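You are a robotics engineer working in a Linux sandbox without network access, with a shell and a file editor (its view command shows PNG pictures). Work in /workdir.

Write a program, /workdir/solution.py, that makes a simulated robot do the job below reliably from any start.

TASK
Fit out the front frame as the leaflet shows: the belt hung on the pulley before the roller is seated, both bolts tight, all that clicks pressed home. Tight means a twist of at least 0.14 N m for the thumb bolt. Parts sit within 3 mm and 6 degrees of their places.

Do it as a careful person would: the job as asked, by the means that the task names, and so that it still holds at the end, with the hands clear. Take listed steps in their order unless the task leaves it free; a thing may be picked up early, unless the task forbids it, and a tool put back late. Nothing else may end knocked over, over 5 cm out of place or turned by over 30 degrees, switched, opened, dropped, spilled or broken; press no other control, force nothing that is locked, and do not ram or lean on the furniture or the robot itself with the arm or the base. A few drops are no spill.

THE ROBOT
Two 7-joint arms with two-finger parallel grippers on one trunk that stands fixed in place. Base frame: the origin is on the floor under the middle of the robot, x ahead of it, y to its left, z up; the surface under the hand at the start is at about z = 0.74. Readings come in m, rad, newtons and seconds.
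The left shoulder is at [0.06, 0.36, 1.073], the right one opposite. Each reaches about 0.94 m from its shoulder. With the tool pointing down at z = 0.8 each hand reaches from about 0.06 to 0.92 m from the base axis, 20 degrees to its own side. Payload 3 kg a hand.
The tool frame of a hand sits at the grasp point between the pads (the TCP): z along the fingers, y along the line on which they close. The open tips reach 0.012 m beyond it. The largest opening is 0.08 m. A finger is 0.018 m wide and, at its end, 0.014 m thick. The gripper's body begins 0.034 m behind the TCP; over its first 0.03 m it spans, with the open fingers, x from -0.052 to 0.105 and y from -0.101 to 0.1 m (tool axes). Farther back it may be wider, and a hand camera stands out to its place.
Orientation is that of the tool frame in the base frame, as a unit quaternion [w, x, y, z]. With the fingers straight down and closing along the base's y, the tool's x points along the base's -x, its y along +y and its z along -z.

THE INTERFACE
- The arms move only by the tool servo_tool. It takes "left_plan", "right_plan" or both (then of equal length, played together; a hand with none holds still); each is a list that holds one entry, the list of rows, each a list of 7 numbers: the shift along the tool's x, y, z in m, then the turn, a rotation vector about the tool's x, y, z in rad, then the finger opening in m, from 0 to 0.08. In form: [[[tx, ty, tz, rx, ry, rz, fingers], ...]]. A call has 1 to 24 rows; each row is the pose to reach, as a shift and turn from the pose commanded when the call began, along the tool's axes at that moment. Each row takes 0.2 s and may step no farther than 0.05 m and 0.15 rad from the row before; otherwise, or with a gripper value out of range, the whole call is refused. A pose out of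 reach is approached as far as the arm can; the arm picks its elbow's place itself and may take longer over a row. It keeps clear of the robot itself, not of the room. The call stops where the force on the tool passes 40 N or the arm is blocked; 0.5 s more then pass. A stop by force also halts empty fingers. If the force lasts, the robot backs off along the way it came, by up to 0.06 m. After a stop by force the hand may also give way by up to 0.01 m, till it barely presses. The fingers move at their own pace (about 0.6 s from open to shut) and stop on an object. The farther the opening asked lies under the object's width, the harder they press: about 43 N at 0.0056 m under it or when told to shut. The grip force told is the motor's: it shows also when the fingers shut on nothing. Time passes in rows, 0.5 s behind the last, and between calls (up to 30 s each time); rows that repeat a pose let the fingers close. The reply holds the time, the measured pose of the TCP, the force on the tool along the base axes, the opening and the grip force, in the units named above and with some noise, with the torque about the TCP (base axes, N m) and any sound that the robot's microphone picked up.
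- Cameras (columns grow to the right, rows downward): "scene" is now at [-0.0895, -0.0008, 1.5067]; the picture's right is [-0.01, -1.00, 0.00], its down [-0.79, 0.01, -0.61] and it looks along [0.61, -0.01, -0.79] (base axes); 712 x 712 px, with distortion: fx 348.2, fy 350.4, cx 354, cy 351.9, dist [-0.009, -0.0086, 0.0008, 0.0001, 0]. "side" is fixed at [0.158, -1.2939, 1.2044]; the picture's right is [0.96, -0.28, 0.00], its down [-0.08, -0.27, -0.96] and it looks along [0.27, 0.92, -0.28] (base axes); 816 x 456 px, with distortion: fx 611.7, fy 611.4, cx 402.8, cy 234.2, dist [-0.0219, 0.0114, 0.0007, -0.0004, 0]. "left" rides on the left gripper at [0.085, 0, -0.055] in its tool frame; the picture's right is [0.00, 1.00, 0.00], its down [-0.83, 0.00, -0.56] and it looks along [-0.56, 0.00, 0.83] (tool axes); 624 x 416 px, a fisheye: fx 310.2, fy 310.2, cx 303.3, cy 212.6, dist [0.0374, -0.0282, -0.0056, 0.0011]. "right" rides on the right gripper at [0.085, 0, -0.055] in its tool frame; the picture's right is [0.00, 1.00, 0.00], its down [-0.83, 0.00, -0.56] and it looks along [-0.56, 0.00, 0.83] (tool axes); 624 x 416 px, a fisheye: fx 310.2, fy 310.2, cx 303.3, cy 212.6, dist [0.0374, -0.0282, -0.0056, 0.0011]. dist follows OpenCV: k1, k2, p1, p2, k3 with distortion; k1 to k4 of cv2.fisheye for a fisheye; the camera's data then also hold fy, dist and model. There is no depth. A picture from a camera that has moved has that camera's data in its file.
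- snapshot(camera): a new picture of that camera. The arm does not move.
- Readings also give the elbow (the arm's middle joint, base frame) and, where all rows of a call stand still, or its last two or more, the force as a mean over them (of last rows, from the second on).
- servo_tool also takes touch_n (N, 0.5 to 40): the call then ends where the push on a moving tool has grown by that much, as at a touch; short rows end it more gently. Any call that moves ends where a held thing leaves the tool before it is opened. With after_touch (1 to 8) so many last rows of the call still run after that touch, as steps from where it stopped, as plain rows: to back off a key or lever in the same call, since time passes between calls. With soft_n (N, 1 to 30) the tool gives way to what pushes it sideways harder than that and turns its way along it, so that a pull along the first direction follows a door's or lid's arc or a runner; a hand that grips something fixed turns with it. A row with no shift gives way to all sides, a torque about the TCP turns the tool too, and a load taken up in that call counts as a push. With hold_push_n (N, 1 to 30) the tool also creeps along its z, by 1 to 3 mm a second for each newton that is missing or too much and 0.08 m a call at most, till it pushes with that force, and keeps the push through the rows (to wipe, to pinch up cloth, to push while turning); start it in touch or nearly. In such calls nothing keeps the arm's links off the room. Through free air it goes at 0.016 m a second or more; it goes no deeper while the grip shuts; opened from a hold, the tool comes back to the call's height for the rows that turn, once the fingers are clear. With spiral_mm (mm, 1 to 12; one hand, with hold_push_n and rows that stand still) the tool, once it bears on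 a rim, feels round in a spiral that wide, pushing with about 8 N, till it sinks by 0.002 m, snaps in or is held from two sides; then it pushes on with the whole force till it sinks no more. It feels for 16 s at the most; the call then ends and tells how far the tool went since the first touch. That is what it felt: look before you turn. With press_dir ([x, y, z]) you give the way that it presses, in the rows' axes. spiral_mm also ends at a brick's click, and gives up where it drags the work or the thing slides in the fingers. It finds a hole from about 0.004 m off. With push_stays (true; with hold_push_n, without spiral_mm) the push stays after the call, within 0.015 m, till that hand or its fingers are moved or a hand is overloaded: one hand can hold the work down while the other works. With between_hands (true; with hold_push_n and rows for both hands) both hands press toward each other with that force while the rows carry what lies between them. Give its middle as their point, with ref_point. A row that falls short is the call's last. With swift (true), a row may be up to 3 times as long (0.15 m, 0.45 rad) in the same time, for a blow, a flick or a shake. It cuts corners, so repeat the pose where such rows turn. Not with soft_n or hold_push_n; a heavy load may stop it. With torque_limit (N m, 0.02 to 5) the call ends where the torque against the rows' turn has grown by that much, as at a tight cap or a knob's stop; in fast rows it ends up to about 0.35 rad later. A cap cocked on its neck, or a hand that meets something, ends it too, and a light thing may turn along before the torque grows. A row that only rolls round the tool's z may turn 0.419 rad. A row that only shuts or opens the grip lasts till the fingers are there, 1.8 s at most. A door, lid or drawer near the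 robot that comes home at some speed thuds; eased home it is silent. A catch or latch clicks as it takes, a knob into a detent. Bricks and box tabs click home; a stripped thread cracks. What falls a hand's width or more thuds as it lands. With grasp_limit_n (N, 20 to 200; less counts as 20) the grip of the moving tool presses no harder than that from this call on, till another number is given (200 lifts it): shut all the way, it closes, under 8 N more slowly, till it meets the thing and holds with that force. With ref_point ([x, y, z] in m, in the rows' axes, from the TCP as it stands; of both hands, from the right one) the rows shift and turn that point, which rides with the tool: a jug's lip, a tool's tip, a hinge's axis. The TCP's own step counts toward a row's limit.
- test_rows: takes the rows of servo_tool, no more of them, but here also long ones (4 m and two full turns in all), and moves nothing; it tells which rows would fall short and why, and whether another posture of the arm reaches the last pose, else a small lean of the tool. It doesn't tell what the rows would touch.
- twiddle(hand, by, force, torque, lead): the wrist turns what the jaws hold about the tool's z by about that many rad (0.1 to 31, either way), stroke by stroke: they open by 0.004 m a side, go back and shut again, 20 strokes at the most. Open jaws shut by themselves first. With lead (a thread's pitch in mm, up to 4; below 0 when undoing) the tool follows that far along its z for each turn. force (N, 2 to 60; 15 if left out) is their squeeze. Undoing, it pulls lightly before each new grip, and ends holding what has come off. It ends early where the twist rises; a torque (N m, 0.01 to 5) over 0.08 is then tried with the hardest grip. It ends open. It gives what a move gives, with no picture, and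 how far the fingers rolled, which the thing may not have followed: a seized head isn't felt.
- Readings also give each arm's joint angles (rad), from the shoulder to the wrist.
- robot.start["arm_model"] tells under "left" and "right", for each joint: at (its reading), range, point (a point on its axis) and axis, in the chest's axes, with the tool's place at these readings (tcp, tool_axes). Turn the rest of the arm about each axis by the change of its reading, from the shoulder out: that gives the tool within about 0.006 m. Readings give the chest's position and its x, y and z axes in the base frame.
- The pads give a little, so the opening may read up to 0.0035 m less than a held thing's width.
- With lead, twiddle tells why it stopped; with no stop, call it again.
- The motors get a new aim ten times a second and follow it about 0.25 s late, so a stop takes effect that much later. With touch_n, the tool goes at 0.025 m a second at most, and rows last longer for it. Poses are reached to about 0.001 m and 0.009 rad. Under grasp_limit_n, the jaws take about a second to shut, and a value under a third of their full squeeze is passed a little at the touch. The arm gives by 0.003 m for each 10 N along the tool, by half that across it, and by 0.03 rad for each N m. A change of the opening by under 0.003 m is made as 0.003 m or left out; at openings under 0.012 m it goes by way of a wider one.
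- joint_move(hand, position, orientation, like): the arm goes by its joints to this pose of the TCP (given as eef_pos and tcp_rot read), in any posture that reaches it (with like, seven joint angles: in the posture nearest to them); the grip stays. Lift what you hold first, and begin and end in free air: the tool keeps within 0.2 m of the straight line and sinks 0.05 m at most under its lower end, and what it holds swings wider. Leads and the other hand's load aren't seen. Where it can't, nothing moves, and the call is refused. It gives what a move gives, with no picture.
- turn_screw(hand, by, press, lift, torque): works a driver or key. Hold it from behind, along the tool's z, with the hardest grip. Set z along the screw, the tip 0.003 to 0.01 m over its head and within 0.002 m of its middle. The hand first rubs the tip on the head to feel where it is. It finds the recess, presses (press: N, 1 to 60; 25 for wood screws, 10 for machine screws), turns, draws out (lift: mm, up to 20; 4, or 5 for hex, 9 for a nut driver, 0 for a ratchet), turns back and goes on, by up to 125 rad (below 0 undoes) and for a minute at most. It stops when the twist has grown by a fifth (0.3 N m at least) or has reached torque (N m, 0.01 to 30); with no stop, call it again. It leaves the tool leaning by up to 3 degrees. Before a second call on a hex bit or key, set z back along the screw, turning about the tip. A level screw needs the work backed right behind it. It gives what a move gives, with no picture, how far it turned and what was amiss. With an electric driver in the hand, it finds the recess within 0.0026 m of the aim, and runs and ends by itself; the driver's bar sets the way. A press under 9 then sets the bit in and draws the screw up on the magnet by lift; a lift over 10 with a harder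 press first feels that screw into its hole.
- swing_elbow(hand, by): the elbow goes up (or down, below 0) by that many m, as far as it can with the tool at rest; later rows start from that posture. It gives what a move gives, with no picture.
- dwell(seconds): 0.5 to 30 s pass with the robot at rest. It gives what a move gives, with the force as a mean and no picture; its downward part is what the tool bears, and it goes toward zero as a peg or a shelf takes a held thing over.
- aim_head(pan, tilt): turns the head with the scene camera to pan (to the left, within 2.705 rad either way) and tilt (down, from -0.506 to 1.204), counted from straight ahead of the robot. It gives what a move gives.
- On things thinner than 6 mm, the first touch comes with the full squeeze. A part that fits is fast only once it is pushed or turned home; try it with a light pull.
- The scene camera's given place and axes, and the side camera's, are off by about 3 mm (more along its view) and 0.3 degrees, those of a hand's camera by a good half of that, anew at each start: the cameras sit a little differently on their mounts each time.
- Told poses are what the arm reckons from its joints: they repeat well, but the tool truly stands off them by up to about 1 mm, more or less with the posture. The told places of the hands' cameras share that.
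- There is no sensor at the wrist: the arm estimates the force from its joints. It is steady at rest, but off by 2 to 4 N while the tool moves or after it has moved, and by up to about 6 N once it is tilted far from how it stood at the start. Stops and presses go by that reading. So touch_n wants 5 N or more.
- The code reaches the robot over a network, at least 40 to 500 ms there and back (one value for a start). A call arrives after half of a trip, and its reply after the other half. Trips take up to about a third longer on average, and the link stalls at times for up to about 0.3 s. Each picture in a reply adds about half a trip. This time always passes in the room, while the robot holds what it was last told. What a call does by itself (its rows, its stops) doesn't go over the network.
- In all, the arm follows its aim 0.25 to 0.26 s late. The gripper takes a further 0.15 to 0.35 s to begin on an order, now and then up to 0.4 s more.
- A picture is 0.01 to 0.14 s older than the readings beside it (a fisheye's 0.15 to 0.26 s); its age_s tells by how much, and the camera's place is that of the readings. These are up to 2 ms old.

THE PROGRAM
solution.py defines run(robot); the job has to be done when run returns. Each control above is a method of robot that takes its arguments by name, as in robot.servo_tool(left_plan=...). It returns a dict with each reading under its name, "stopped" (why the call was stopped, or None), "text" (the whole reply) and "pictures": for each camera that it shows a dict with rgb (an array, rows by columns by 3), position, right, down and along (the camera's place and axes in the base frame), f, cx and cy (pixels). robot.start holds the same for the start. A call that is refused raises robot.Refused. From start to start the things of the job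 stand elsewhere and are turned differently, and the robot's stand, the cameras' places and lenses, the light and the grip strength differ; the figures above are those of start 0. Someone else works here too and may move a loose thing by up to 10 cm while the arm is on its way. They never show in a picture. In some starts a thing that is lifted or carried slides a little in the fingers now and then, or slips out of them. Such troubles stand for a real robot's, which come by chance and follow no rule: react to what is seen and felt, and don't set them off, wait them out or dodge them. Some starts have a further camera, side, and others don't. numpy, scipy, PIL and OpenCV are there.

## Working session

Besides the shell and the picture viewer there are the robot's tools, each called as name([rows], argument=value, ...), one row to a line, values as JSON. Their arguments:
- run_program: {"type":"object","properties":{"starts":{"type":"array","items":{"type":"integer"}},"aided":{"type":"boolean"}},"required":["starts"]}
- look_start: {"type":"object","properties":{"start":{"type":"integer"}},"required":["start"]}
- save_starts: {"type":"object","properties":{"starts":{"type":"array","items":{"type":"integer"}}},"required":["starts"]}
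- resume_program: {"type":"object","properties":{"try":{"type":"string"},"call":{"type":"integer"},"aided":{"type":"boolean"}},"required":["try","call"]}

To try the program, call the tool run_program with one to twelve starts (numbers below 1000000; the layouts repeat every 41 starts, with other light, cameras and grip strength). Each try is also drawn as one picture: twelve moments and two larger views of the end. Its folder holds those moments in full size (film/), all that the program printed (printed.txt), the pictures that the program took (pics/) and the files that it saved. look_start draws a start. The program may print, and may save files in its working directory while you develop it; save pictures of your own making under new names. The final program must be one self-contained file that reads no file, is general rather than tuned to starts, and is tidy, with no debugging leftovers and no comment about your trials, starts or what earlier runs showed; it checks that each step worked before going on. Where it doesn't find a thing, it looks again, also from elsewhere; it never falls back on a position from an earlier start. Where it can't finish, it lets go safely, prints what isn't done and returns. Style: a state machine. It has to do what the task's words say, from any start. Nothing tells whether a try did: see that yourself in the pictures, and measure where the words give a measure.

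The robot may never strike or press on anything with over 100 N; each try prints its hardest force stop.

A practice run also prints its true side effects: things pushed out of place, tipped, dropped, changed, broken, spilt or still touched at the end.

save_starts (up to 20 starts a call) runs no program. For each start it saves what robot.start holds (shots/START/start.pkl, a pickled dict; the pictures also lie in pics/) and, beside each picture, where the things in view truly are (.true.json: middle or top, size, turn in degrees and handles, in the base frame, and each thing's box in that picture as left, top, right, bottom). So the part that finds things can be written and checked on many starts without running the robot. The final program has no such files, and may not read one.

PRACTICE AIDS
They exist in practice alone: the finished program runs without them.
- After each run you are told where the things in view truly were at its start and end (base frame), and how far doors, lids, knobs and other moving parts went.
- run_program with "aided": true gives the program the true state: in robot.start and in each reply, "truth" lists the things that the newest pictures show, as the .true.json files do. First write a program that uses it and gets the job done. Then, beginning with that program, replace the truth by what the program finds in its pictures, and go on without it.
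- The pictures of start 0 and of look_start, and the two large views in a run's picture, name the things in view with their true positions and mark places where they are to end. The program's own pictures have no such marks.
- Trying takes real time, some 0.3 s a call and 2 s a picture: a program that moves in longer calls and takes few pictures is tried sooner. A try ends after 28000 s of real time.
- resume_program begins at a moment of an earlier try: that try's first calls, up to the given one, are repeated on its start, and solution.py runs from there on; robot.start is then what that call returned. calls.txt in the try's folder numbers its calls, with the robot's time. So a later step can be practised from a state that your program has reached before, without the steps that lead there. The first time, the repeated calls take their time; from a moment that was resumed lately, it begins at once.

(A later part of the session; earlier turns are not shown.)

```bash
cd /workdir/dev; cat src/50_plan.py
```

```text
# ------------------------------------------------------------------ choosing grasps

HOVER, LIFT, MOST_LEAN = 70 * MM, 25 * MM, 56 * DEG
OVER_ROLLER_END = tool_pose((0, -170 * MM, 144 * MM), 90 * DEG)
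LEANS = np.array([0, -10, 10, -20, 20, -30, 28, -40, 35, -48, 42]) * DEG
REGRASP = 20    # the cost of having to set a part down and take it again
SLIDES = np.array([-25, 25, -50, 50, -75, 75]) * MM
# How a hand may be off a loose part: turned about the vertical and about its own x, and shifted along its y.
SKEWS = np.r_[grid(ticks(45, 9), (0, -10, 10, -20, 20, -27, 27), 0),
              grid(ticks(45, 15), ticks(20, 10), (-28, -20, -10, 10, 20, 28))] * (DEG, DEG, MM)


@dataclass
class Access:
    """How a hand gets to a pose from above: the poses on the way back up, and how far the fingers are open."""
    cost: float = np.inf
    way: list = None
    opening: float = 0


@dataclass
class Transfer:
    """How a hand takes a piece and where it leaves it. The hold is the tool's pose in the piece's axes."""
    cost: float = np.inf
    hand: Hand = None
    piece: Piece = None
    hold: np.ndarray = None
    width: float = 0
    pick: Access = None
    goal: np.ndarray = None
    put: Access = None
    aside: bool = False

    @property
    def load(self):
        """Points of the piece in the tool's axes."""
        return apply(inverse(self.hold), self.piece.kind.shape.skin)


@cache
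def holds(kind):
    """The ways to hold a kind of part, as cost, hold and width, the handiest first."""
    found = []
    for (rank, grip), lean, back, high in itertools.product(enumerate(kind.grips), LEANS, (0, 5 * MM), (0, 1)):
        spare = grip.band[1] - grip.band[0] - 8 - 5 * abs(np.sin(lean))
        if (back and not lean) or (high and spare < 4) or ((lean or high) and kind in (ROLLER, BOLT)):
            continue
        height = (grip.band[0] + high * spare + 9 * (np.cos(lean) + abs(np.sin(lean)))) * MM
        hold = tool_pose((-np.sign(lean) * back, 0, height), 0, lean) @ pose(-3 * MM * Z)
        found.append((2 * rank + abs(lean) / (14 * DEG) + 400 * back + 4 * high,
                      pose(grip.balance * MM * Y, (grip.turn or 0) * DEG * Z) @ hold, grip.width * MM))
    return sorted(found, key=itemgetter(0))


def effort(hand, tool):
    """The cost of a pose for the arm alone."""
    strain = max(hand.strain(tool), hand.strain(shifted(tool, max(0.13 - tool[2, 3], 0) * Z)))
    turn = abs(hand.posture(tool)[-1] - hand.posture(hand.aim)[-1])
    failures = sum(distance_between(tool, T) < 40 * MM and angle_between(tool, T) < 16 * DEG for T in hand.failed_at)
    if strain > 1 or failures > 1 or tool[2, 2] > -np.cos(MOST_LEAN):
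        return np.inf
    return 10 * max(strain - 0.8, 0) + 0.3 * turn + 4 * failures


def way_up(hand, tool, opening, bodies, target=None):
    """The access to one pose. To get a target out from under something, the hand may first draw back or slide level."""
    best = Access()
    if room([tool], opening, bodies) < 1.2 * MM or (spare := arm_room(hand, tool, bodies)) < 0:
        return best
    ahead = unit(tool[:3, 0] * (1, 1, 0))
    for first in [0 * Z, -25 * MM * tool[:3, 2], *np.outer(SLIDES, ahead)] if target else [0 * Z]:
        count = round(np.linalg.norm(first) / (12.5 * MM))
        cost = (count and 2 + count / 2) + max(3 - spare / (12 * MM), 0)
        if cost >= best.cost:
            break
        leg = [2 * MM * Z + share * first for share in np.linspace(0, 1, 1 + count) if count]
        shifts = leg + [first + height * MM * Z for height in (6, 14, 24, 36, 50, 70, 95, 130)]
        poses, above = [shifted(tool, shift) for shift in shifts], shifted(tool, first + HOVER * Z)
        gap = room(poses, opening, bodies)
        if target and gap > 1.5 * MM:
            points = apply(target.pose, target.shape.skin[::3])
            points = points[points[:, 2] > target.top - 8 * MM]
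            gap = min(gap, gaps(points + np.array(shifts)[:, None], bodies, 5 * MM).min() + 2 * MM,
                      2 * room([tool, *poses[:-4]], opening, [target]))
            cost += 4 * hidden(apply(above, hand.lens[:3, 3]), points, bodies).mean() ** 2
        cost += max(6 - gap / MM, 0)
        if gap > 1.5 * MM and cost < best.cost:
            best = Access(cost, [tool, *poses[:len(leg):2], above], opening)
    return best


def best_access(hand, tools, openings, bodies, target=None, limit=np.inf):
    """The cheapest access to any of some poses, with the first of the openings that there is room for."""
    best = Access()
    options = [(effort(hand, tool) + 2 * rank, tool, opening) for tool in tools for rank, opening in enumerate(openings)]
    for cost, tool, opening in sorted(options, key=itemgetter(0)):
        if cost >= min(best.cost, limit):
            break
        access = way_up(hand, tool, opening, bodies, target)
        access.cost += cost
        best = min(best, access, key=attrgetter("cost"))
    return best


def put_access(hand, kind, tools, openings, bodies, limit=np.inf):
    """The cheapest access for setting a part down. It begins where the part is just clear of its seat."""
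    access = best_access(hand, tools, np.minimum(openings, FULL_OPENING), bodies, limit=limit)
    if access.way:
        access.way[-1] = shifted(access.way[0], (kind.rim - kind.let_go + 12) * MM * Z)
    return access


def plan_transfer(hands, piece, goal, bodies):
    """The cheapest way to bring a piece to a goal in one go."""
    best, kind = Transfer(), piece.kind
    for (cost, hold, width), hand in itertools.product(holds(kind), hands):
        pick = best_access(hand, [piece.pose @ turn @ hold for turn in kind.turns], [width + 12 * MM, width + 6 * MM],
                           bodies, Body(kind.shape, piece.pose), best.cost - cost)
        if cost + pick.cost < best.cost:
            put = put_access(hand, kind, [goal @ turn @ hold for turn in kind.turns], [width + 7 * MM, width + 4 * MM],
                             bodies, best.cost - cost - pick.cost)
            if cost + pick.cost + put.cost < best.cost:
                best = Transfer(cost + pick.cost + put.cost, hand, piece, hold, width, pick, put.way[0] @ inverse(hold), put)
    return best


def belt_way(goal, hold):
    """The tool's poses from where the belt is on the pulley back to where it is clear of the roller's end."""
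    tool = goal @ hold
    return [shifted(turned(tool, row[3] * DEG * Z, tool[:3, 3]), row[:3] * MM) for row in BELT_WAY[::-1] - BELT_WAY[-1]]


def plan_threading(hands, piece, roller, bodies):
    """A way to take the belt by its wall, slanting, so that a quarter turn stands it up in front of the pulley."""
    hold = tool_pose((48.2 * MM, 0, 14.5 * MM), 90 * DEG, -45 * DEG) @ pose(-3 * MM * Z)
    tools = [piece.pose @ roll @ turn @ hold for roll in BELT.rolls for turn in BELT.turns]
    goal, best = shifted(roller @ BELT_ON_PULLEY, BELT_WAY[-1, :3] * MM), Transfer()
    put = Access(0, belt_way(goal, hold), 9 * MM)
    for hand in (hand for hand in hands if hand.strain(goal @ hold) < 1):
        pick = best_access(hand, [tool for tool in tools if tool[2, 2] < -0.5], [20 * MM], bodies, Body(BELT.shape, piece.pose))
        best = min(best, Transfer(pick.cost, hand, piece, hold, 3 * MM, pick, goal, put), key=attrgetter("cost"))
    return best


def plan_rehanging(hands, piece, seat, bodies):
    """A way to take the belt by its two edges where it is round the roller, and to shift it into the groove."""
    alike, best = [roll @ turn for roll in BELT.rolls for turn in BELT.turns], Transfer()
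    goal = min((seat @ turn for turn in alike), key=lambda place: angle_between(place, piece.pose))
    for lean, hand, turn, yaw in itertools.product((15 * DEG, 45 * DEG, 75 * DEG), hands, alike, (0, np.pi)):
        pads = tool_pose((42 + 9 * (np.cos(lean) + np.sin(lean))) * MM * X, 0, -lean)
        hold = turn @ pose(BELT.shape.centre, -90 * DEG * X) @ pads @ pose(-3 * MM * Z, yaw * Z)
        cost = 4 * lean + 8 * (1 + (piece.pose @ hold)[2, 2]) + 2 * (hand.side == LEFT)
        pick = best_access(hand, [piece.pose @ hold], [24 * MM, 16 * MM], bodies, limit=best.cost - cost)
        if pick.way:
            tools = [tool for tool in goal @ np.array(BELT.turns) @ hold if angle_between(tool, pick.way[0]) < 70 * DEG]
            put = best_access(hand, tools, [18 * MM], bodies)
            if cost + pick.cost + put.cost < best.cost:
                best = Transfer(cost + pick.cost + put.cost, hand, piece, hold, 9 * MM, pick, put.way[0] @ inverse(hold), put)
    return best


def off_edge(points):
    """How far points are inside the table's edge."""
    return (TABLE.high - TABLE.centre - np.abs(points - TABLE.centre))[..., :2].min(-1)


def free_spots(hand, body, bodies):
    """Some places on the table with room for a part and for a hand around it, the more open and nearer ones first."""
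    spots, things = FLOOR[::3, 8:-8:3].reshape(-1, 3), [b for b in bodies if b.shape is not TABLE]
    low, high = (gaps(spots * (1, 1, 0) + height * MM * Z, things, 0.13) for height in (10, 70))
    merits = low + high + np.minimum(off_edge(spots), 0.12) - 0.12 * np.linalg.norm(spots - body.centre, axis=1)
    roomy, chosen = np.min([low, high, off_edge(spots) - 30 * MM], 0) > body.shape.radius + 20 * MM, []
    for spot in spots[roomy][np.argsort(-merits[roomy])]:
        if not spot[2] and all(np.linalg.norm(spot - other) > 50 * MM for other in chosen) and effort(hand, tool_pose(spot)) < 2:
            chosen.append(spot)
    return chosen[:10]


def clears_table(tools, openings):
    """Which of these poses keep the hand off the table, with a lean that the wrist can take."""
    fingers, rest = ((tools[:, 2, :3] @ shape.corners.T).min(1) + tools[:, 2, 3] for shape in gripper(0))
    return (fingers - np.abs(tools[:, 2, 1]) * openings / 2 > 2 * MM) & (rest > 5 * MM) & (tools[:, 2, 2] < -np.cos(MOST_LEAN))


@cache
def rests(kind):
    """Poses over the origin to leave a part in, with their costs: on a face, or leaning so little that it falls
    onto that face. Each quarter turn off upright means another regrasp."""
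    found, angles = [], np.arange(-360, 361, 3) * DEG
    for axis in X, Y:
        poses = [resting(kind.shape, pose(turn=angle * axis)) for angle in angles]
        heights = apply_each(poses, kind.shape.painted.centre[None])[:, 0, 2]
        peaks, faces = (argrelextrema(heights, compare, order=3)[0] for compare in (np.greater_equal, np.less))
        for face in faces[np.abs(angles[faces]) < 181 * DEG]:
            quarters = round(abs(angles[face]) / (90 * DEG))
            for brink in peaks[peaks < face].max(), peaks[peaks > face].min():
                steps = abs(brink - face)
                found += [(REGRASP * quarters + 12 * k / steps, poses[face + k * np.sign(brink - face)])
                          for k in range(1 if kind.stands and not quarters else 1 + min(round(0.55 * steps), 11))]
    return sorted(found, key=itemgetter(0))


def pad_contact(points, depths):
    """Where a pad that comes down y meets some points, which lie so deep inside its outline in mm, and the cost
    of that contact: the shorter and the nearer to the pad's edge, the higher."""
    level = points[:, 1].max()
    face = (points[:, 1] > level - 0.05 * MM) & (depths > 0.5)
    if not face.any() or depths[face].max() < 1.5:
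        return level, np.inf
    length = np.linalg.norm(np.ptp(points[face], axis=0)) / MM
    return level, max(14 - length, 0) / 1.5 + 1.5 * max(5 - depths[face].max(), 0)


@cache
def pinches(kind):
    """All ways to hold a part by two opposite faces: the holds, widths, costs and least costs of leaving it."""
    skin = np.concatenate([solid.skin(max(1.5 * MM, kind.shape.radius / 25)) for solid in kind.shape.massive])
    found = []
    for facing, lean in itertools.product((0 * Z, 90 * DEG * X, 90 * DEG * Z)[:2 + kind.ways_round], range(0, 360, 5)):
        middle = pose(kind.shape.painted.centre, facing) @ tool_pose(0 * Z, 0, lean * DEG)
        points = apply(inverse(middle), skin)
        for x in ticks(15, 3):
            strip = points[np.abs(points[:, 0] / MM - x) < 11]
            for z in range(-36, 7, 3):
                depths = 9 - np.abs(strip[:, ::2] / MM - (x, z)).max(1)
                near = depths > -2
                if near.any():
                    (high, one), (low, other) = (pad_contact(side * strip[near], depths[near]) for side in SIDES)
                    hold, cost = middle @ pose((x * MM, (high - low) / 2, (z - 3) * MM)), max(one, other)
                    found += [(hold, high + low, cost + np.hypot(x, z) / 15)] if cost < 12 and 10 * MM < high + low < 77 * MM else []
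    holds, widths, costs = map(np.array, zip(*found))
    leaving = np.min([np.where(clears_table(rest @ holds, widths), cost, np.inf) for cost, rest in rests(kind)], 0)
    order = np.argsort(costs + leaving)[:np.isfinite(leaving).sum()]
    return holds[order], widths[order], costs[order], leaving[order]


def can_be_righted(hands, kind, place, bodies):
    """Whether a hand can lean in over the top end of a part that lies on its side."""
    tool = tool_pose(apply(place, kind.shape.centre) + 10 * MM * Z, np.arctan2(place[1, 2], place[0, 2]), -42 * DEG)
    return any(best_access(hand, [tool], [FULL_OPENING / 2], bodies).cost < 5 for hand in hands)


def plan_rest(hands, transfer, body, bodies, limit=np.inf):
    """The transfer carried on to a free stand or a free spot on the table, where it leaves the piece as upright as it can."""
    hand, kind, hold, spots = transfer.hand, transfer.piece.kind, transfer.hold, free_spots(transfer.hand, body, bodies)
    possible = [(cost, rest) for cost, rest in rests(kind) if cost < limit and clears_table((rest @ hold)[None], transfer.width)]
    for cost, rest in possible[::2]:
        if kind.stands and tilt_of(rest) < 1 * DEG:
            stands = sorted(kind.stands, key=lambda stand: distance_between(stand, body.pose))
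            choices = ([stand @ turn for turn in kind.turns] for stand in stands if fits(kind, stand, bodies))
        else:
            choices = ([pose(spot, yaw * DEG * Z) @ rest for yaw in range(0, 360, 20)] for spot in spots)
        for goals in choices:
            if abs(rest[2, 2]) < 0.7:
                goals = [goal for goal in goals if can_be_righted(hands, kind, goal, bodies)]
            put = put_access(hand, kind, [goal @ hold for goal in goals], [transfer.width + 12 * MM], bodies)
            if put.way:
                return replace(transfer, cost=transfer.cost + cost, goal=put.way[0] @ inverse(hold), put=put, aside=True)
    return Transfer()


def seems_free(tools, openings, bodies):
    """A quick check of many poses, each with its opening: at which the hand seems to keep off the bodies."""
    free = np.ones(len(tools), bool)
    for every, (shape, gap, travel) in itertools.product((37, 5), zip(gripper(0), (1.5 * MM, 4.5 * MM), (0.5, 0))):
        if free.any():
            points = shape.skin[::every]
            outward = travel * np.sign(points[:, 1:2]) * tools[free, None, :3, 1] * openings[free, None, None]
            free[free] = gaps(apply_each(tools[free], points) + outward, bodies, 5 * MM).min(1) > gap
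    return free


def loose_grasps(kind, place, bodies):
    """Grasps of a part that there seems to be room for, the most promising first, as: cost with and without the
    leaving, tool pose, hold, width and the opening needed. They may be askew, since the fingers draw the part in."""
    holds, widths, costs, leaving = pinches(kind)
    options, alike = [], np.array([place @ turn @ roll for turn in kind.turns for roll in kind.rolls[::3]])
    rises = np.einsum("aj,hjk->hak", alike[:, 2, :3], holds[:, :3, :3])
    which, way = np.nonzero((rises[..., 2] < -0.5) & (np.abs(rises[..., 1]) < 0.6))
    pads = alike[way] @ holds[which] @ pose(3 * MM * Z)
    distinct = np.unique(np.round(pads / MM + 0.123), axis=0, return_index=True)[1]
    for yaw, tip, off in SKEWS[(SKEWS[:, 0] == 0) | (not kind.spins(place))]:
        some = distinct[::1 + len(distinct) // 1200] if yaw or tip or off else distinct
        tools, k = pads[some], which[some]
        tools[:, :3, :3] = pose(turn=yaw * Z)[:3, :3] @ tools[:, :3, :3]
        tools, wide = tools @ pose(off * Y, tip * X) @ pose(-3 * MM * Z), widths[k] + np.abs([yaw, tip, off]) @ (16 * MM, 8 * MM, 2)
        cost = costs[k] + 3 * (1 + tools[:, 2, 2]) + np.abs([yaw / (7 * DEG), tip / (3 * DEG), off / (3 * MM)]).sum()
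        able = clears_table(tools, wide + 6 * MM) & (wide < FULL_OPENING - 3 * MM)
        options.append([column[able] for column in (cost, tools, k, wide)])
    cost, tools, k, wide = map(np.concatenate, zip(*options))
    for batch in np.array_split(np.argsort(cost + leaving[k]), 1 + len(k) // 500):
        for i in batch[seems_free(tools[batch], np.minimum(wide[batch] + 6 * MM, FULL_OPENING), bodies)]:
            yield cost[i] + leaving[k[i]], cost[i], tools[i], holds[k[i]], widths[k[i]], wide[i]


def plan_aside(hands, piece, bodies):
    """A way to bring a piece that has fallen over or is hard to get at to where it stands free and more upright."""
    body, best, tries = Body(piece.kind.shape, piece.pose), Transfer(), Counter()
    for promise, cost, tool, hold, width, wide in loose_grasps(piece.kind, piece.pose, bodies):
        if promise > best.cost - 2 or tries.total() > 1500:
            break
        attitude = tuple(np.round(5 * tool[:3, 1:3]).flat)
        if tries[attitude] < 3 and room([hold], width + 5 * MM, [Body(body.shape, ORIGIN)]) > 1.7 * MM:
            tries[attitude] += 1
            openings = [w for w in np.minimum(wide + np.array([12, 6]) * MM, FULL_OPENING) if room([tool], w, [body]) > 1 * MM]
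            for hand in hands:
                pick = best_access(hand, [tool], openings, bodies, body, best.cost - promise)
                if promise + pick.cost < best.cost - 1:
                    taken = Transfer(cost + pick.cost, hand, piece, hold, width, pick)
                    best = min(best, plan_rest(hands, taken, body, bodies, best.cost - taken.cost), key=attrgetter("cost"))
                    tries[attitude] += 30
    return best


def plan_belt(hands, piece, roller, bodies):
    """A way to thread the belt on, or else to bring it to a spot from which that can be done."""
    best = plan_threading(hands, piece, roller, bodies)
    for spot in free_spots(hands[-1], Body(BELT.shape, piece.pose), bodies):
        if not best.hand and plan_threading(hands, replace(piece, pose=pose(spot)), roller, bodies).cost < 6:
            best = replace(plan_transfer(hands, piece, pose(spot), bodies), aside=True)
    return best


def plan_return(hands, roller, bodies):
    """A way to lay the roller back on its cradle. The hand leans one way to take it and the other way to leave it,
    so as to turn its flats toward level."""
    (_, plumb, width), best = holds(ROLLER)[0], Transfer()
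    roll = np.arctan2(-roller.pose[2, 0], roller.pose[2, 2])
    for hand, lean, yaw in itertools.product(hands, ticks(24, 8) * DEG, (0, np.pi)):
        hold, left = pose(turn=(lean - roll) * Y) @ plumb @ pose(turn=yaw * Z), roll - lean - np.clip(roll - lean, -24 * DEG, 24 * DEG)
        goal = CRADLE @ pose(turn=left * Y)
        pick = best_access(hand, [roller.pose @ hold], [width + 16 * MM, width + 8 * MM], bodies)
        put = put_access(hand, ROLLER, [goal @ hold], [width + 7 * MM], bodies)
        cost = pick.cost + put.cost + 20 * abs(left) + abs(lean)
        best = min(best, Transfer(cost, hand, roller, hold, width, pick, goal, put, aside=True), key=attrgetter("cost"))
    return best


def plan_step(hands, bench, piece, seat):
    """The next transfer on a piece's way to its seat: straight there if that can be done, or else to a better place
    first. What is in the way is moved: a loose part aside, the roller along its cradle and back again for the belt."""
    def plan_among(bodies):
        direct = plan_transfer(hands, piece, shifted(seat, piece.kind.let_go * MM * Z), bodies)
        return direct if direct.hand else plan_aside(hands, piece, bodies)

    def slide_to(place):
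        return replace(plan_transfer(hands, roller, place, bench.bodies(roller)), aside=True)

    roller = bench.roller
    if not (roller.fitted or in_line(roller.pose, CRADLE) or in_line(roller.pose, ROLLER_SEAT)):
        return plan_return(hands, roller, bench.bodies(roller))
    if piece.kind is BELT:
        if round_roller(piece.pose, roller.pose) or roller.fitted:
            return plan_rehanging(hands, piece, seat, bench.bodies(piece))
        if distance_between(roller.pose, CRADLE) > 3 * MM:
            return slide_to(CRADLE)
        return plan_belt(hands, piece, roller.pose, bench.bodies(piece))
    best, away = plan_among(bench.bodies(piece)), shifted(CRADLE, -np.sign(piece.pose[1, 3]) * ROLLER_PLAY * Y)
    if best.cost < 12 or best.hand and not best.aside or piece is roller:
        return best
    if in_line(roller.pose, CRADLE) and plan_among([*bench.bodies(piece, roller), Body(ROLLER.shape, away)]).cost < best.cost - 3:
        return slide_to(away)
    for other in bench.loose if not best.hand else ():
        if other is not piece and other.kind not in (BELT, ROLLER) and distance_between(other.pose, piece.pose) < 0.1:
            if plan_among(bench.bodies(piece, other)).hand:
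                best = min(best, plan_aside(hands, other, bench.bodies(other)), key=attrgetter("cost"))
    return best


def press_access(hand, point, bodies):
    """The cheapest access that sets the tips of the shut fingers on a point."""
    for lean in LEANS:
        tools = [tool_pose(point, yaw, lean) @ at_mm(-9 * np.sign(lean), 0, -12) for yaw in np.arange(0, 360, 15) * DEG]
        access = best_access(hand, tools, [0], bodies)
        if access.way:
            return access
    raise Hindered("no room to press it home")
```

```bash
cd /workdir/dev; cat src/60_job.py
```

```text
# ------------------------------------------------------------------ the job

ATTEMPTS, REPLANS = 20, 25      # for each step; for each transfer
HEAD_AIMS = [(0, 0.9), (0, 0.7), (0.3, 0.8), (-0.3, 0.8)]
BOLT_TORQUE, BOLT_SWEEP, BOLT_STROKES = 0.25, 84 * DEG, (24, 44)    # N m; one stroke; the fewest and the most


class State(Enum):
    ORIENT = auto()
    SEARCH = auto()
    EXAMINE = auto()
    CHOOSE = auto()
    APPROACH = auto()
    GRASP = auto()
    SLIDE = auto()
    REHANG = auto()
    CARRY = auto()
    LOWER = auto()
    THREAD = auto()
    TIGHTEN = auto()
    RELEASE = auto()
    INSPECT = auto()
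    PRESS = auto()
    ADVANCE = auto()
    RECOVER = auto()
    FINISH = auto()
    END = auto()


class Job:
    """The state machine. Each state is a method that returns the next state."""

    def __init__(self, robot):
        self.robot, self.readings = robot, dict(robot.start)
        self.bench, self.hands, self.transfer = Bench(), [], Transfer()
        self.roller, self.belt = self.bench.roller, self.bench.belt
        self.steps, self.attempts = list(STEPS), 0
        self.hunt = self.lead = None
        self.holding = self.tight = False

    def run(self, state=State.ORIENT):
        while state is not State.END:
            mark(self, state)  #DBG
            try:
                state = getattr(self, state.name.lower())()
            except (Hindered, self.robot.Refused) as trouble:
                print(f"{self.kind.name}, {state.name.lower()}: {trouble}")
                state = State.END if state is State.FINISH else State.RECOVER

    @property
    def kind(self):
        return self.steps[0][0]

    @property
    def seat(self):
        return hanging_belt(self.roller.pose) if self.kind is BELT else self.steps[0][1]

    @property
    def hand(self):
        return self.transfer.hand

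    @property
    def piece(self):
        return self.transfer.piece

    @property
    def held(self):
        """The piece in the fingers."""
        return Body(self.piece.kind.shape, self.hand.pose @ inverse(self.transfer.hold))

    def clear_for(self, hand):
        for other in self.hands:
            other.back_out()
            if other is not hand and distance_between(other.aim, other.rest) > 30 * MM:
                other.move(*route(other, other.aim, other.rest, self.bench.bodies()))

    def travel(self, hand, end):
        """Bring a hand to a pose, the other one out of its way first."""
        self.clear_for(hand)
        load = [self.transfer.load] if self.holding else []
        hand.move(*route(hand, hand.aim, end, self.bench.bodies(), load), pace=CARRY if load else FAST)

    def look_from(self, options):
        """A view from the first of some hands and tool poses that can be got to, if any can."""
        bodies = self.bench.bodies()
        for hand, tool in options:
            if room([tool], FULL_OPENING, bodies) > 10 * MM and arm_room(hand, tool, bodies) > 0:
                self.clear_for(hand)
                if hand.reaches(route(hand, hand.aim, tool, bodies)):
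                    hand.opening = FULL_OPENING
                    self.travel(hand, tool)
                    return self.bench.look(hand)
        return None

    def look_at(self, piece, tool=None):
        """Match a piece in a view from a tool pose; the roller is looked at from over its end."""
        hand = self.hand
        hand.opening = FULL_OPENING
        self.travel(hand, shifted(OVER_ROLLER_END, piece.pose[:3, 3] * (1, 1, 0)) if piece.kind is ROLLER else tool)
        view = self.bench.look(hand)
        match = locate(piece.kind, piece.pose, [view], self.bench.bodies(piece), 5 * MM)
        note("  seen", p6(inverse(piece.pose) @ match.pose), match.score, match.share)  #DBG
        self.bench.review(view, piece)
        return match

    def within_reach(self, transfer):
        """Whether the arm can make the whole transfer. If not, the end that is to blame is ruled out."""
        hand, pick, put, bodies = transfer.hand, transfer.pick.way, transfer.put.way, self.bench.bodies(transfer.piece)
        self.clear_for(hand)
        there, over = route(hand, hand.aim, pick[-1], bodies), route(hand, pick[-1], put[-1], bodies, [transfer.load])
        if hand.reaches([*there, pick[0], *over, put[0]]):
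            return True
        hand.rule_out(pick[0] if hand.reaches([put[-1], put[0]]) else put[0])
        return False

    def tool_at(self, goal):
        """The tool pose at which the piece, held as it is, stands at a goal, with the least turn."""
        tools = [goal @ turn @ self.transfer.hold for turn in self.piece.kind.turns]
        return min(tools, key=lambda tool: angle_between(tool, self.hand.aim))

    def doubt(self, piece):
        """Have a close look at how a piece lies."""
        self.lead = piece, apply(piece.pose, piece.kind.shape.painted.centre)
        self.bench.lose(piece)
        return State.EXAMINE

    # -------------------------------------------------------------- states

    def orient(self):
        """Move the hands out of the head camera's sight, and find the frame and the leaflet with it."""
        self.hands = [Hand(self.robot, side, self.readings, pose(TABLE_HEIGHT * Z)) for side in SIDES]
        for hand in self.hands:
            hand.move(shifted(hand.aim, max(hand.rest[2, 3] - hand.aim[2, 3], 0) * Z), hand.rest)
            hand.easy_joints = hand.joints
        for pan, tilt in HEAD_AIMS:
            view = View(self.robot.snapshot(camera="scene")["pictures"]["scene"])
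            camera = Camera(find_frame(view), spread_of((3, 3, 5), 0.3))
            camera.register(view, [])
            note("  frame", p6(camera.bench), view.frame_score)  #DBG
            if view.frame_score > NO_MATCH:
                for hand in self.hands:
                    hand.expect(camera.bench)
                leaflet = nudge(LEAFLET, find_leaflet(view), [view], self.bench.bodies(), 42 * MM, 12 * DEG)
                self.bench.fixtures.append(Body(LEAFLET_STAND, leaflet))
                note("  leaflet", p6(leaflet))  #DBG
                return State.SEARCH
            self.robot.aim_head(pan=pan, tilt=tilt)
        return State.FINISH

    def search(self):
        """Look for the missing pieces from one more place."""
        self.hunt = self.hunt or Hunt(self.bench)
        view = not self.hunt.over and self.look_from(lookouts(self.hands, self.hunt.spots, self.hunt.worth, self.bench.bodies()))
        if not view:
            self.hunt = None
            self.attempts += 0 if any(piece.kind is self.kind for piece in self.bench.loose) else ATTEMPTS // 2
            return State.CHOOSE
        self.hunt.take(view)
        self.lead = self.hunt.next_lead()
        return State.EXAMINE if self.lead else State.SEARCH

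    def examine(self):
        """Look at a place from all round, and find how the piece lies there if it does."""
        (piece, point), views, bodies = self.lead, [], self.bench.bodies()
        for _ in range(3):
            views.append(self.look_from(close_ups(self.hands, point, piece.kind.shape.radius, views, bodies)))
            if not views[-1]:
                return State.SEARCH
        if piece.kind is ROLLER:
            match = locate_roller(point, views, bodies)
            if self.belt.fitted:
                self.belt.fitted, self.steps = False, [(BELT, None), *self.steps]
        else:
            match = locate_fallen(piece.kind, point, views, bodies, piece.last, piece.fell)
        note("  examined", piece.kind.name, p6(match.pose), "centre", (apply(match.pose, piece.kind.shape.centre) / MM).round(), "tilt", tilt_of(match.pose) / DEG, match.score, match.share)  #DBG
        if match.score > WEAK_MATCH and match.share > 0.4:
            self.bench.lay(piece, match.pose)
        return State.SEARCH

    def choose(self):
        """Plan the next transfer that the step needs."""
        self.attempts, self.transfer = self.attempts + 1, Transfer()
        if self.attempts > ATTEMPTS:
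            return State.FINISH
        pieces = [piece for piece in self.bench.loose if piece.kind is self.kind]
        if not pieces or any(not p.sought or p.kind is ROLLER for p in self.bench.missing):
            return State.SEARCH
        piece = min(pieces, key=lambda p: distance_between(p.pose, self.seat))
        if self.kind is BELT and in_groove(piece.pose, self.seat):
            self.transfer.piece = piece
            return State.ADVANCE
        for _ in range(REPLANS):
            transfer = plan_step(self.hands, self.bench, piece, self.seat)
            if not transfer.hand:
                break
            if self.within_reach(transfer):
                self.transfer = transfer
                return State.APPROACH
        print(f"{self.kind.name}: no way to take it")
        self.attempts += 3
        self.clear_for(None)
        for hand in self.hands:
            hand.relax()
        return self.doubt(piece)

    def approach(self):
        """Go over the piece and see that it still lies as planned."""
        piece, pick = self.piece, self.transfer.pick
        match = self.look_at(piece, pick.way[-1])
        if match.absent:
            self.bench.lose(piece)
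        elif match.share > 0.3:
            pick.way = [match.pose @ inverse(piece.pose) @ tool for tool in pick.way]
            self.bench.lay(piece, match.pose)
        if not all(p.sought for p in self.bench.missing):
            return State.SEARCH
        return State.GRASP if room(pick.way, pick.opening, self.bench.bodies(piece)) > 0.8 * MM else State.CHOOSE

    def grasp(self):
        """Come down round the piece and close on it."""
        hand, piece, transfer = self.hand, self.piece, self.transfer
        way, hand.opening = transfer.pick.way, transfer.pick.opening
        if piece.kind is ROLLER:
            self.travel(hand, way[-1])
        self.bench.lose(piece)
        hand.failed_at.append(way[0])
        if hand.enter(way, 5 * MM):
            raise Hindered("the hand met something on its way down")
        hand.set_fingers(transfer.width - 3 * MM if piece.kind.soft else 0)
        if not hand.grips(transfer.width) or (hand.width > transfer.width + 3 * MM and not transfer.aside):
            raise Hindered(f"the fingers closed to {hand.width / MM:.0f} mm")
        hand.failed_at.pop()
        self.holding = True
        hand.way_out = [*way[:-1], shifted(way[-1], (LIFT - HOVER) * Z)]
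        if piece.kind is BELT and round_roller(piece.last, self.roller.pose):
            return State.REHANG
        return State.SLIDE if piece.kind is ROLLER and in_line(piece.last, transfer.goal) else State.CARRY

    def slide(self):
        """Move the roller along its own length, just off what it rests on."""
        hand, tool = self.hand, self.tool_at(self.transfer.goal)
        hand.move(shifted(hand.aim, 4 * MM * Z), shifted(tool, 4 * MM * Z), tool, pace=5 * MM)
        hand.way_out = [shifted(tool, HOVER * Z)]
        return State.RELEASE

    def rehang(self):
        """Raise the belt till it is evenly round the roller, move it along to the groove and lower it."""
        hand, tool = self.hand, self.transfer.put.way[0]
        rise = apply(self.transfer.goal - self.held.pose, BELT.shape.centre) * (1, 0, 1) + BELT_SAG * Z
        hand.feel(shifted(hand.aim, rise), shifted(tool, BELT_SAG * Z), tool, newtons=2 * TOUCH)
        hand.way_out = [shifted(hand.aim, HOVER * Z)]
        return State.RELEASE

    def carry(self):
        """Bring the piece near its goal, and see how it sits in the fingers."""
        hand, kind, transfer = self.hand, self.piece.kind, self.transfer
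        self.travel(hand, transfer.put.way[-1])
        if not hand.grips(transfer.width):
            raise Hindered("it has left the fingers")
        if kind is not ROLLER:
            view = self.bench.look(hand, [self.held])
            transfer.hold = inverse(locate_held(kind, self.held.pose, hand.pose, view, self.bench.bodies()).pose) @ hand.pose
        tool, planned = self.tool_at(transfer.goal), transfer.put.way[0]
        if not transfer.aside and (angle_between(tool, planned) > 8 * DEG
                                   or room([tool], hand.width, self.bench.bodies()) < -1.5 * MM):
            raise Hindered("it has slid too far in the fingers")
        return State.THREAD if kind is BELT and not transfer.aside else State.LOWER

    def lower(self):
        """Lower the piece till it touches, feel round for its seat if it bears on the rim, and push it in."""
        def on_rim():
            note("  high", (hand.pose[2, 3] - tool[2, 3]) / MM)  #DBG
            return hand.pose[2, 3] - tool[2, 3] > min(kind.rim - 3.5, 9.5) * MM

        hand, kind, transfer = self.hand, self.piece.kind, self.transfer
        tool, dropped_in = self.tool_at(transfer.goal), kind.let_go and not transfer.aside
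        above = shifted(tool, (hand.aim - tool)[2, 3] * Z - 6 * MM * Z)
        for radius_mm in 4, 7:
            hand.move(above, pace=SLOW)
            hand.clicked, hand.way_out = False, [shifted(tool, 50 * MM * Z)]
            touched = hand.feel(shifted(tool, 0 if dropped_in else -4 * MM * Z))
            if transfer.aside and kind is not BOLT:
                return State.RELEASE
            if touched and on_rim() and not hand.feel_round(radius_mm):
                continue
            if not kind.stands:
                hand.push_down(14 if kind is MODULE else FIRM_PUSH)
            if hand.clicked or not on_rim() and np.linalg.norm((hand.pose - tool)[:2, 3]) < 8 * MM:
                return State.TIGHTEN if kind is BOLT and not transfer.aside else State.RELEASE
        raise Hindered("it does not sink into its seat")

    def thread(self):
        """Thread the belt onto the pulley."""
        hand, way = self.hand, belt_way(self.transfer.goal, self.transfer.hold)
        if hand.enter(way, 3 * MM) and distance_between(hand.pose, way[0]) > 5 * MM:
            raise Hindered("it caught on its way")
        hand.way_out = [hand.aim @ pose(-back * MM * Z) for back in (8, 16, 70)]
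        return State.RELEASE

    def tighten(self):
        """Turn the bolt in short strokes, which keep the fingers off the roller, until its twist stops them."""
        hand, stops, fewest = self.hand, 0, BOLT_STROKES[0] * self.holding
        head = apply(self.held.pose if self.holding else self.seat, BOLT.shape.high * Z)
        middle = min((tool_pose(np.r_[head[:2], self.seat[2, 3] + 40 * MM], side * 90 * DEG) for side in SIDES),
                     key=hand.strain)
        end = middle @ pose(turn=BOLT_SWEEP / 2 * Z)
        if self.holding:
            hand.move(shifted(end, (hand.pose - end)[2, 3] * Z), pace=SLOW)
        else:
            self.travel(hand, shifted(end, 40 * MM * Z))
        hand.set_fingers(self.transfer.width + 7 * MM)
        self.holding, hand.way_out = False, [shifted(middle, 50 * MM * Z)]
        self.bench.lay(self.piece, self.seat)
        for count in range(BOLT_STROKES[1]):
            stops += hand.stroke(middle, BOLT_SWEEP, BOLT_TORQUE) and count >= fewest
            self.tight = stops == 4
            if self.tight:
                break
        note("  strokes", count + 1, "stops", stops)  #DBG
        hand.way_out = [shifted(hand.aim, 50 * MM * Z)]
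        return State.RELEASE

    def release(self):
        hand, piece, transfer = self.hand, self.piece, self.transfer
        hand.set_fingers(transfer.put.opening + max(hand.width - transfer.width, 0) * self.holding)
        self.holding = False
        self.bench.lay(piece, transfer.goal if transfer.aside else self.seat)
        hand.back_out()
        if piece.kind in (BELT, ROLLER):
            return State.INSPECT
        return self.doubt(piece) if transfer.aside else State.ADVANCE if hand.clicked and piece.kind.clicks else State.PRESS

    def inspect(self):
        """See that the roller has stayed where it was put, and then the belt if that has been handled."""
        roller = self.roller
        match = self.look_at(roller)
        if match.score < FAIR_MATCH:
            return self.doubt(roller)
        astray = distance_between(match.pose, roller.pose) > 0.7 * MM
        self.bench.lay(roller, match.pose)
        if self.piece is not roller:
            return self.doubt(self.piece)
        return State.CHOOSE if astray or self.transfer.aside else State.ADVANCE

    def press(self):
        """Press the piece home with the shut fingers; how deep they get tells whether it is seated."""
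        hand, kind, top = self.hand, self.kind, apply(self.seat, self.kind.shape.high * Z)
        tool = press_access(hand, top, self.bench.bodies(self.piece)).way[0]
        hand.opening = 0
        self.travel(hand, shifted(tool, (kind.rim + 4) * MM * Z))
        hand.way_out = [shifted(tool, 40 * MM * Z)]
        touched = hand.feel(shifted(tool, -5 * MM * Z))
        note("  top", (hand.pose[2, 3] - tool[2, 3]) / MM)  #DBG
        for newtons in (FIRM_PUSH, HARD_PUSH) if touched and kind is not BOLT else ():
            hand.push_down(newtons)
            if hand.clicked or not kind.clicks:
                break
        proud = hand.pose[2, 3] - tool[2, 3]
        note("  top", proud / MM)  #DBG
        hand.back_out()
        if kind is BOLT and touched and proud < 10 * MM and not (self.tight and proud < 2 * MM):
            self.attempts += 4
            return State.TIGHTEN if self.attempts <= ATTEMPTS else State.FINISH
        if hand.clicked if kind.clicks else abs(proud) < 2.5 * MM:
            return State.ADVANCE
        print(f"{kind.name}: not home")
        return self.doubt(self.piece)

    def advance(self):
        self.piece.fitted = True
        if len(self.steps) == 1:
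            return State.FINISH
        self.steps, self.attempts = self.steps[1:], 0
        for hand in self.hands:
            hand.failed_at = []
        if self.kind is BELT and self.belt.fitted:
            self.belt.fitted = False
            return self.doubt(self.belt)
        return State.CHOOSE

    def recover(self):
        """Set down what is still in the fingers, so as to take it anew; or else open them and start the step again."""
        hand, transfer = self.hand, self.transfer
        self.attempts += 1
        if self.attempts > ATTEMPTS + 2 or not self.bench.found:
            return State.FINISH
        if self.holding and hand.grips(transfer.width):
            if transfer.aside:
                hand.rule_out(transfer.put.way[0])
            rest = plan_rest(self.hands, transfer, self.held, self.bench.bodies())
            self.transfer = rest if rest.hand else transfer
            return State.CARRY
        if self.holding:
            self.piece.last, self.piece.fell, self.holding = self.held.pose, True, False
        if hand and self.piece.pose is None:
            hand.set_fingers(transfer.pick.opening)
        return State.CHOOSE

    def finish(self):
        """Say what is left, set down what is held, and take the hands clear."""
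        left = [piece.kind.name for piece in self.bench.pieces if not piece.fitted]
        print("Not done: " + ", ".join(left) if left else "All parts are fitted.")
        if self.holding:
            self.hand.way_out = [self.hand.aim]
            self.hand.feel(shifted(self.hand.aim, -self.hand.aim[2, 3] * Z), pace=5 * MM)
            self.hand.set_fingers(self.hand.width + 8 * MM)
        if self.bench.found:
            self.clear_for(None)
        return State.END


def run(robot):
    Job(robot).run()
```

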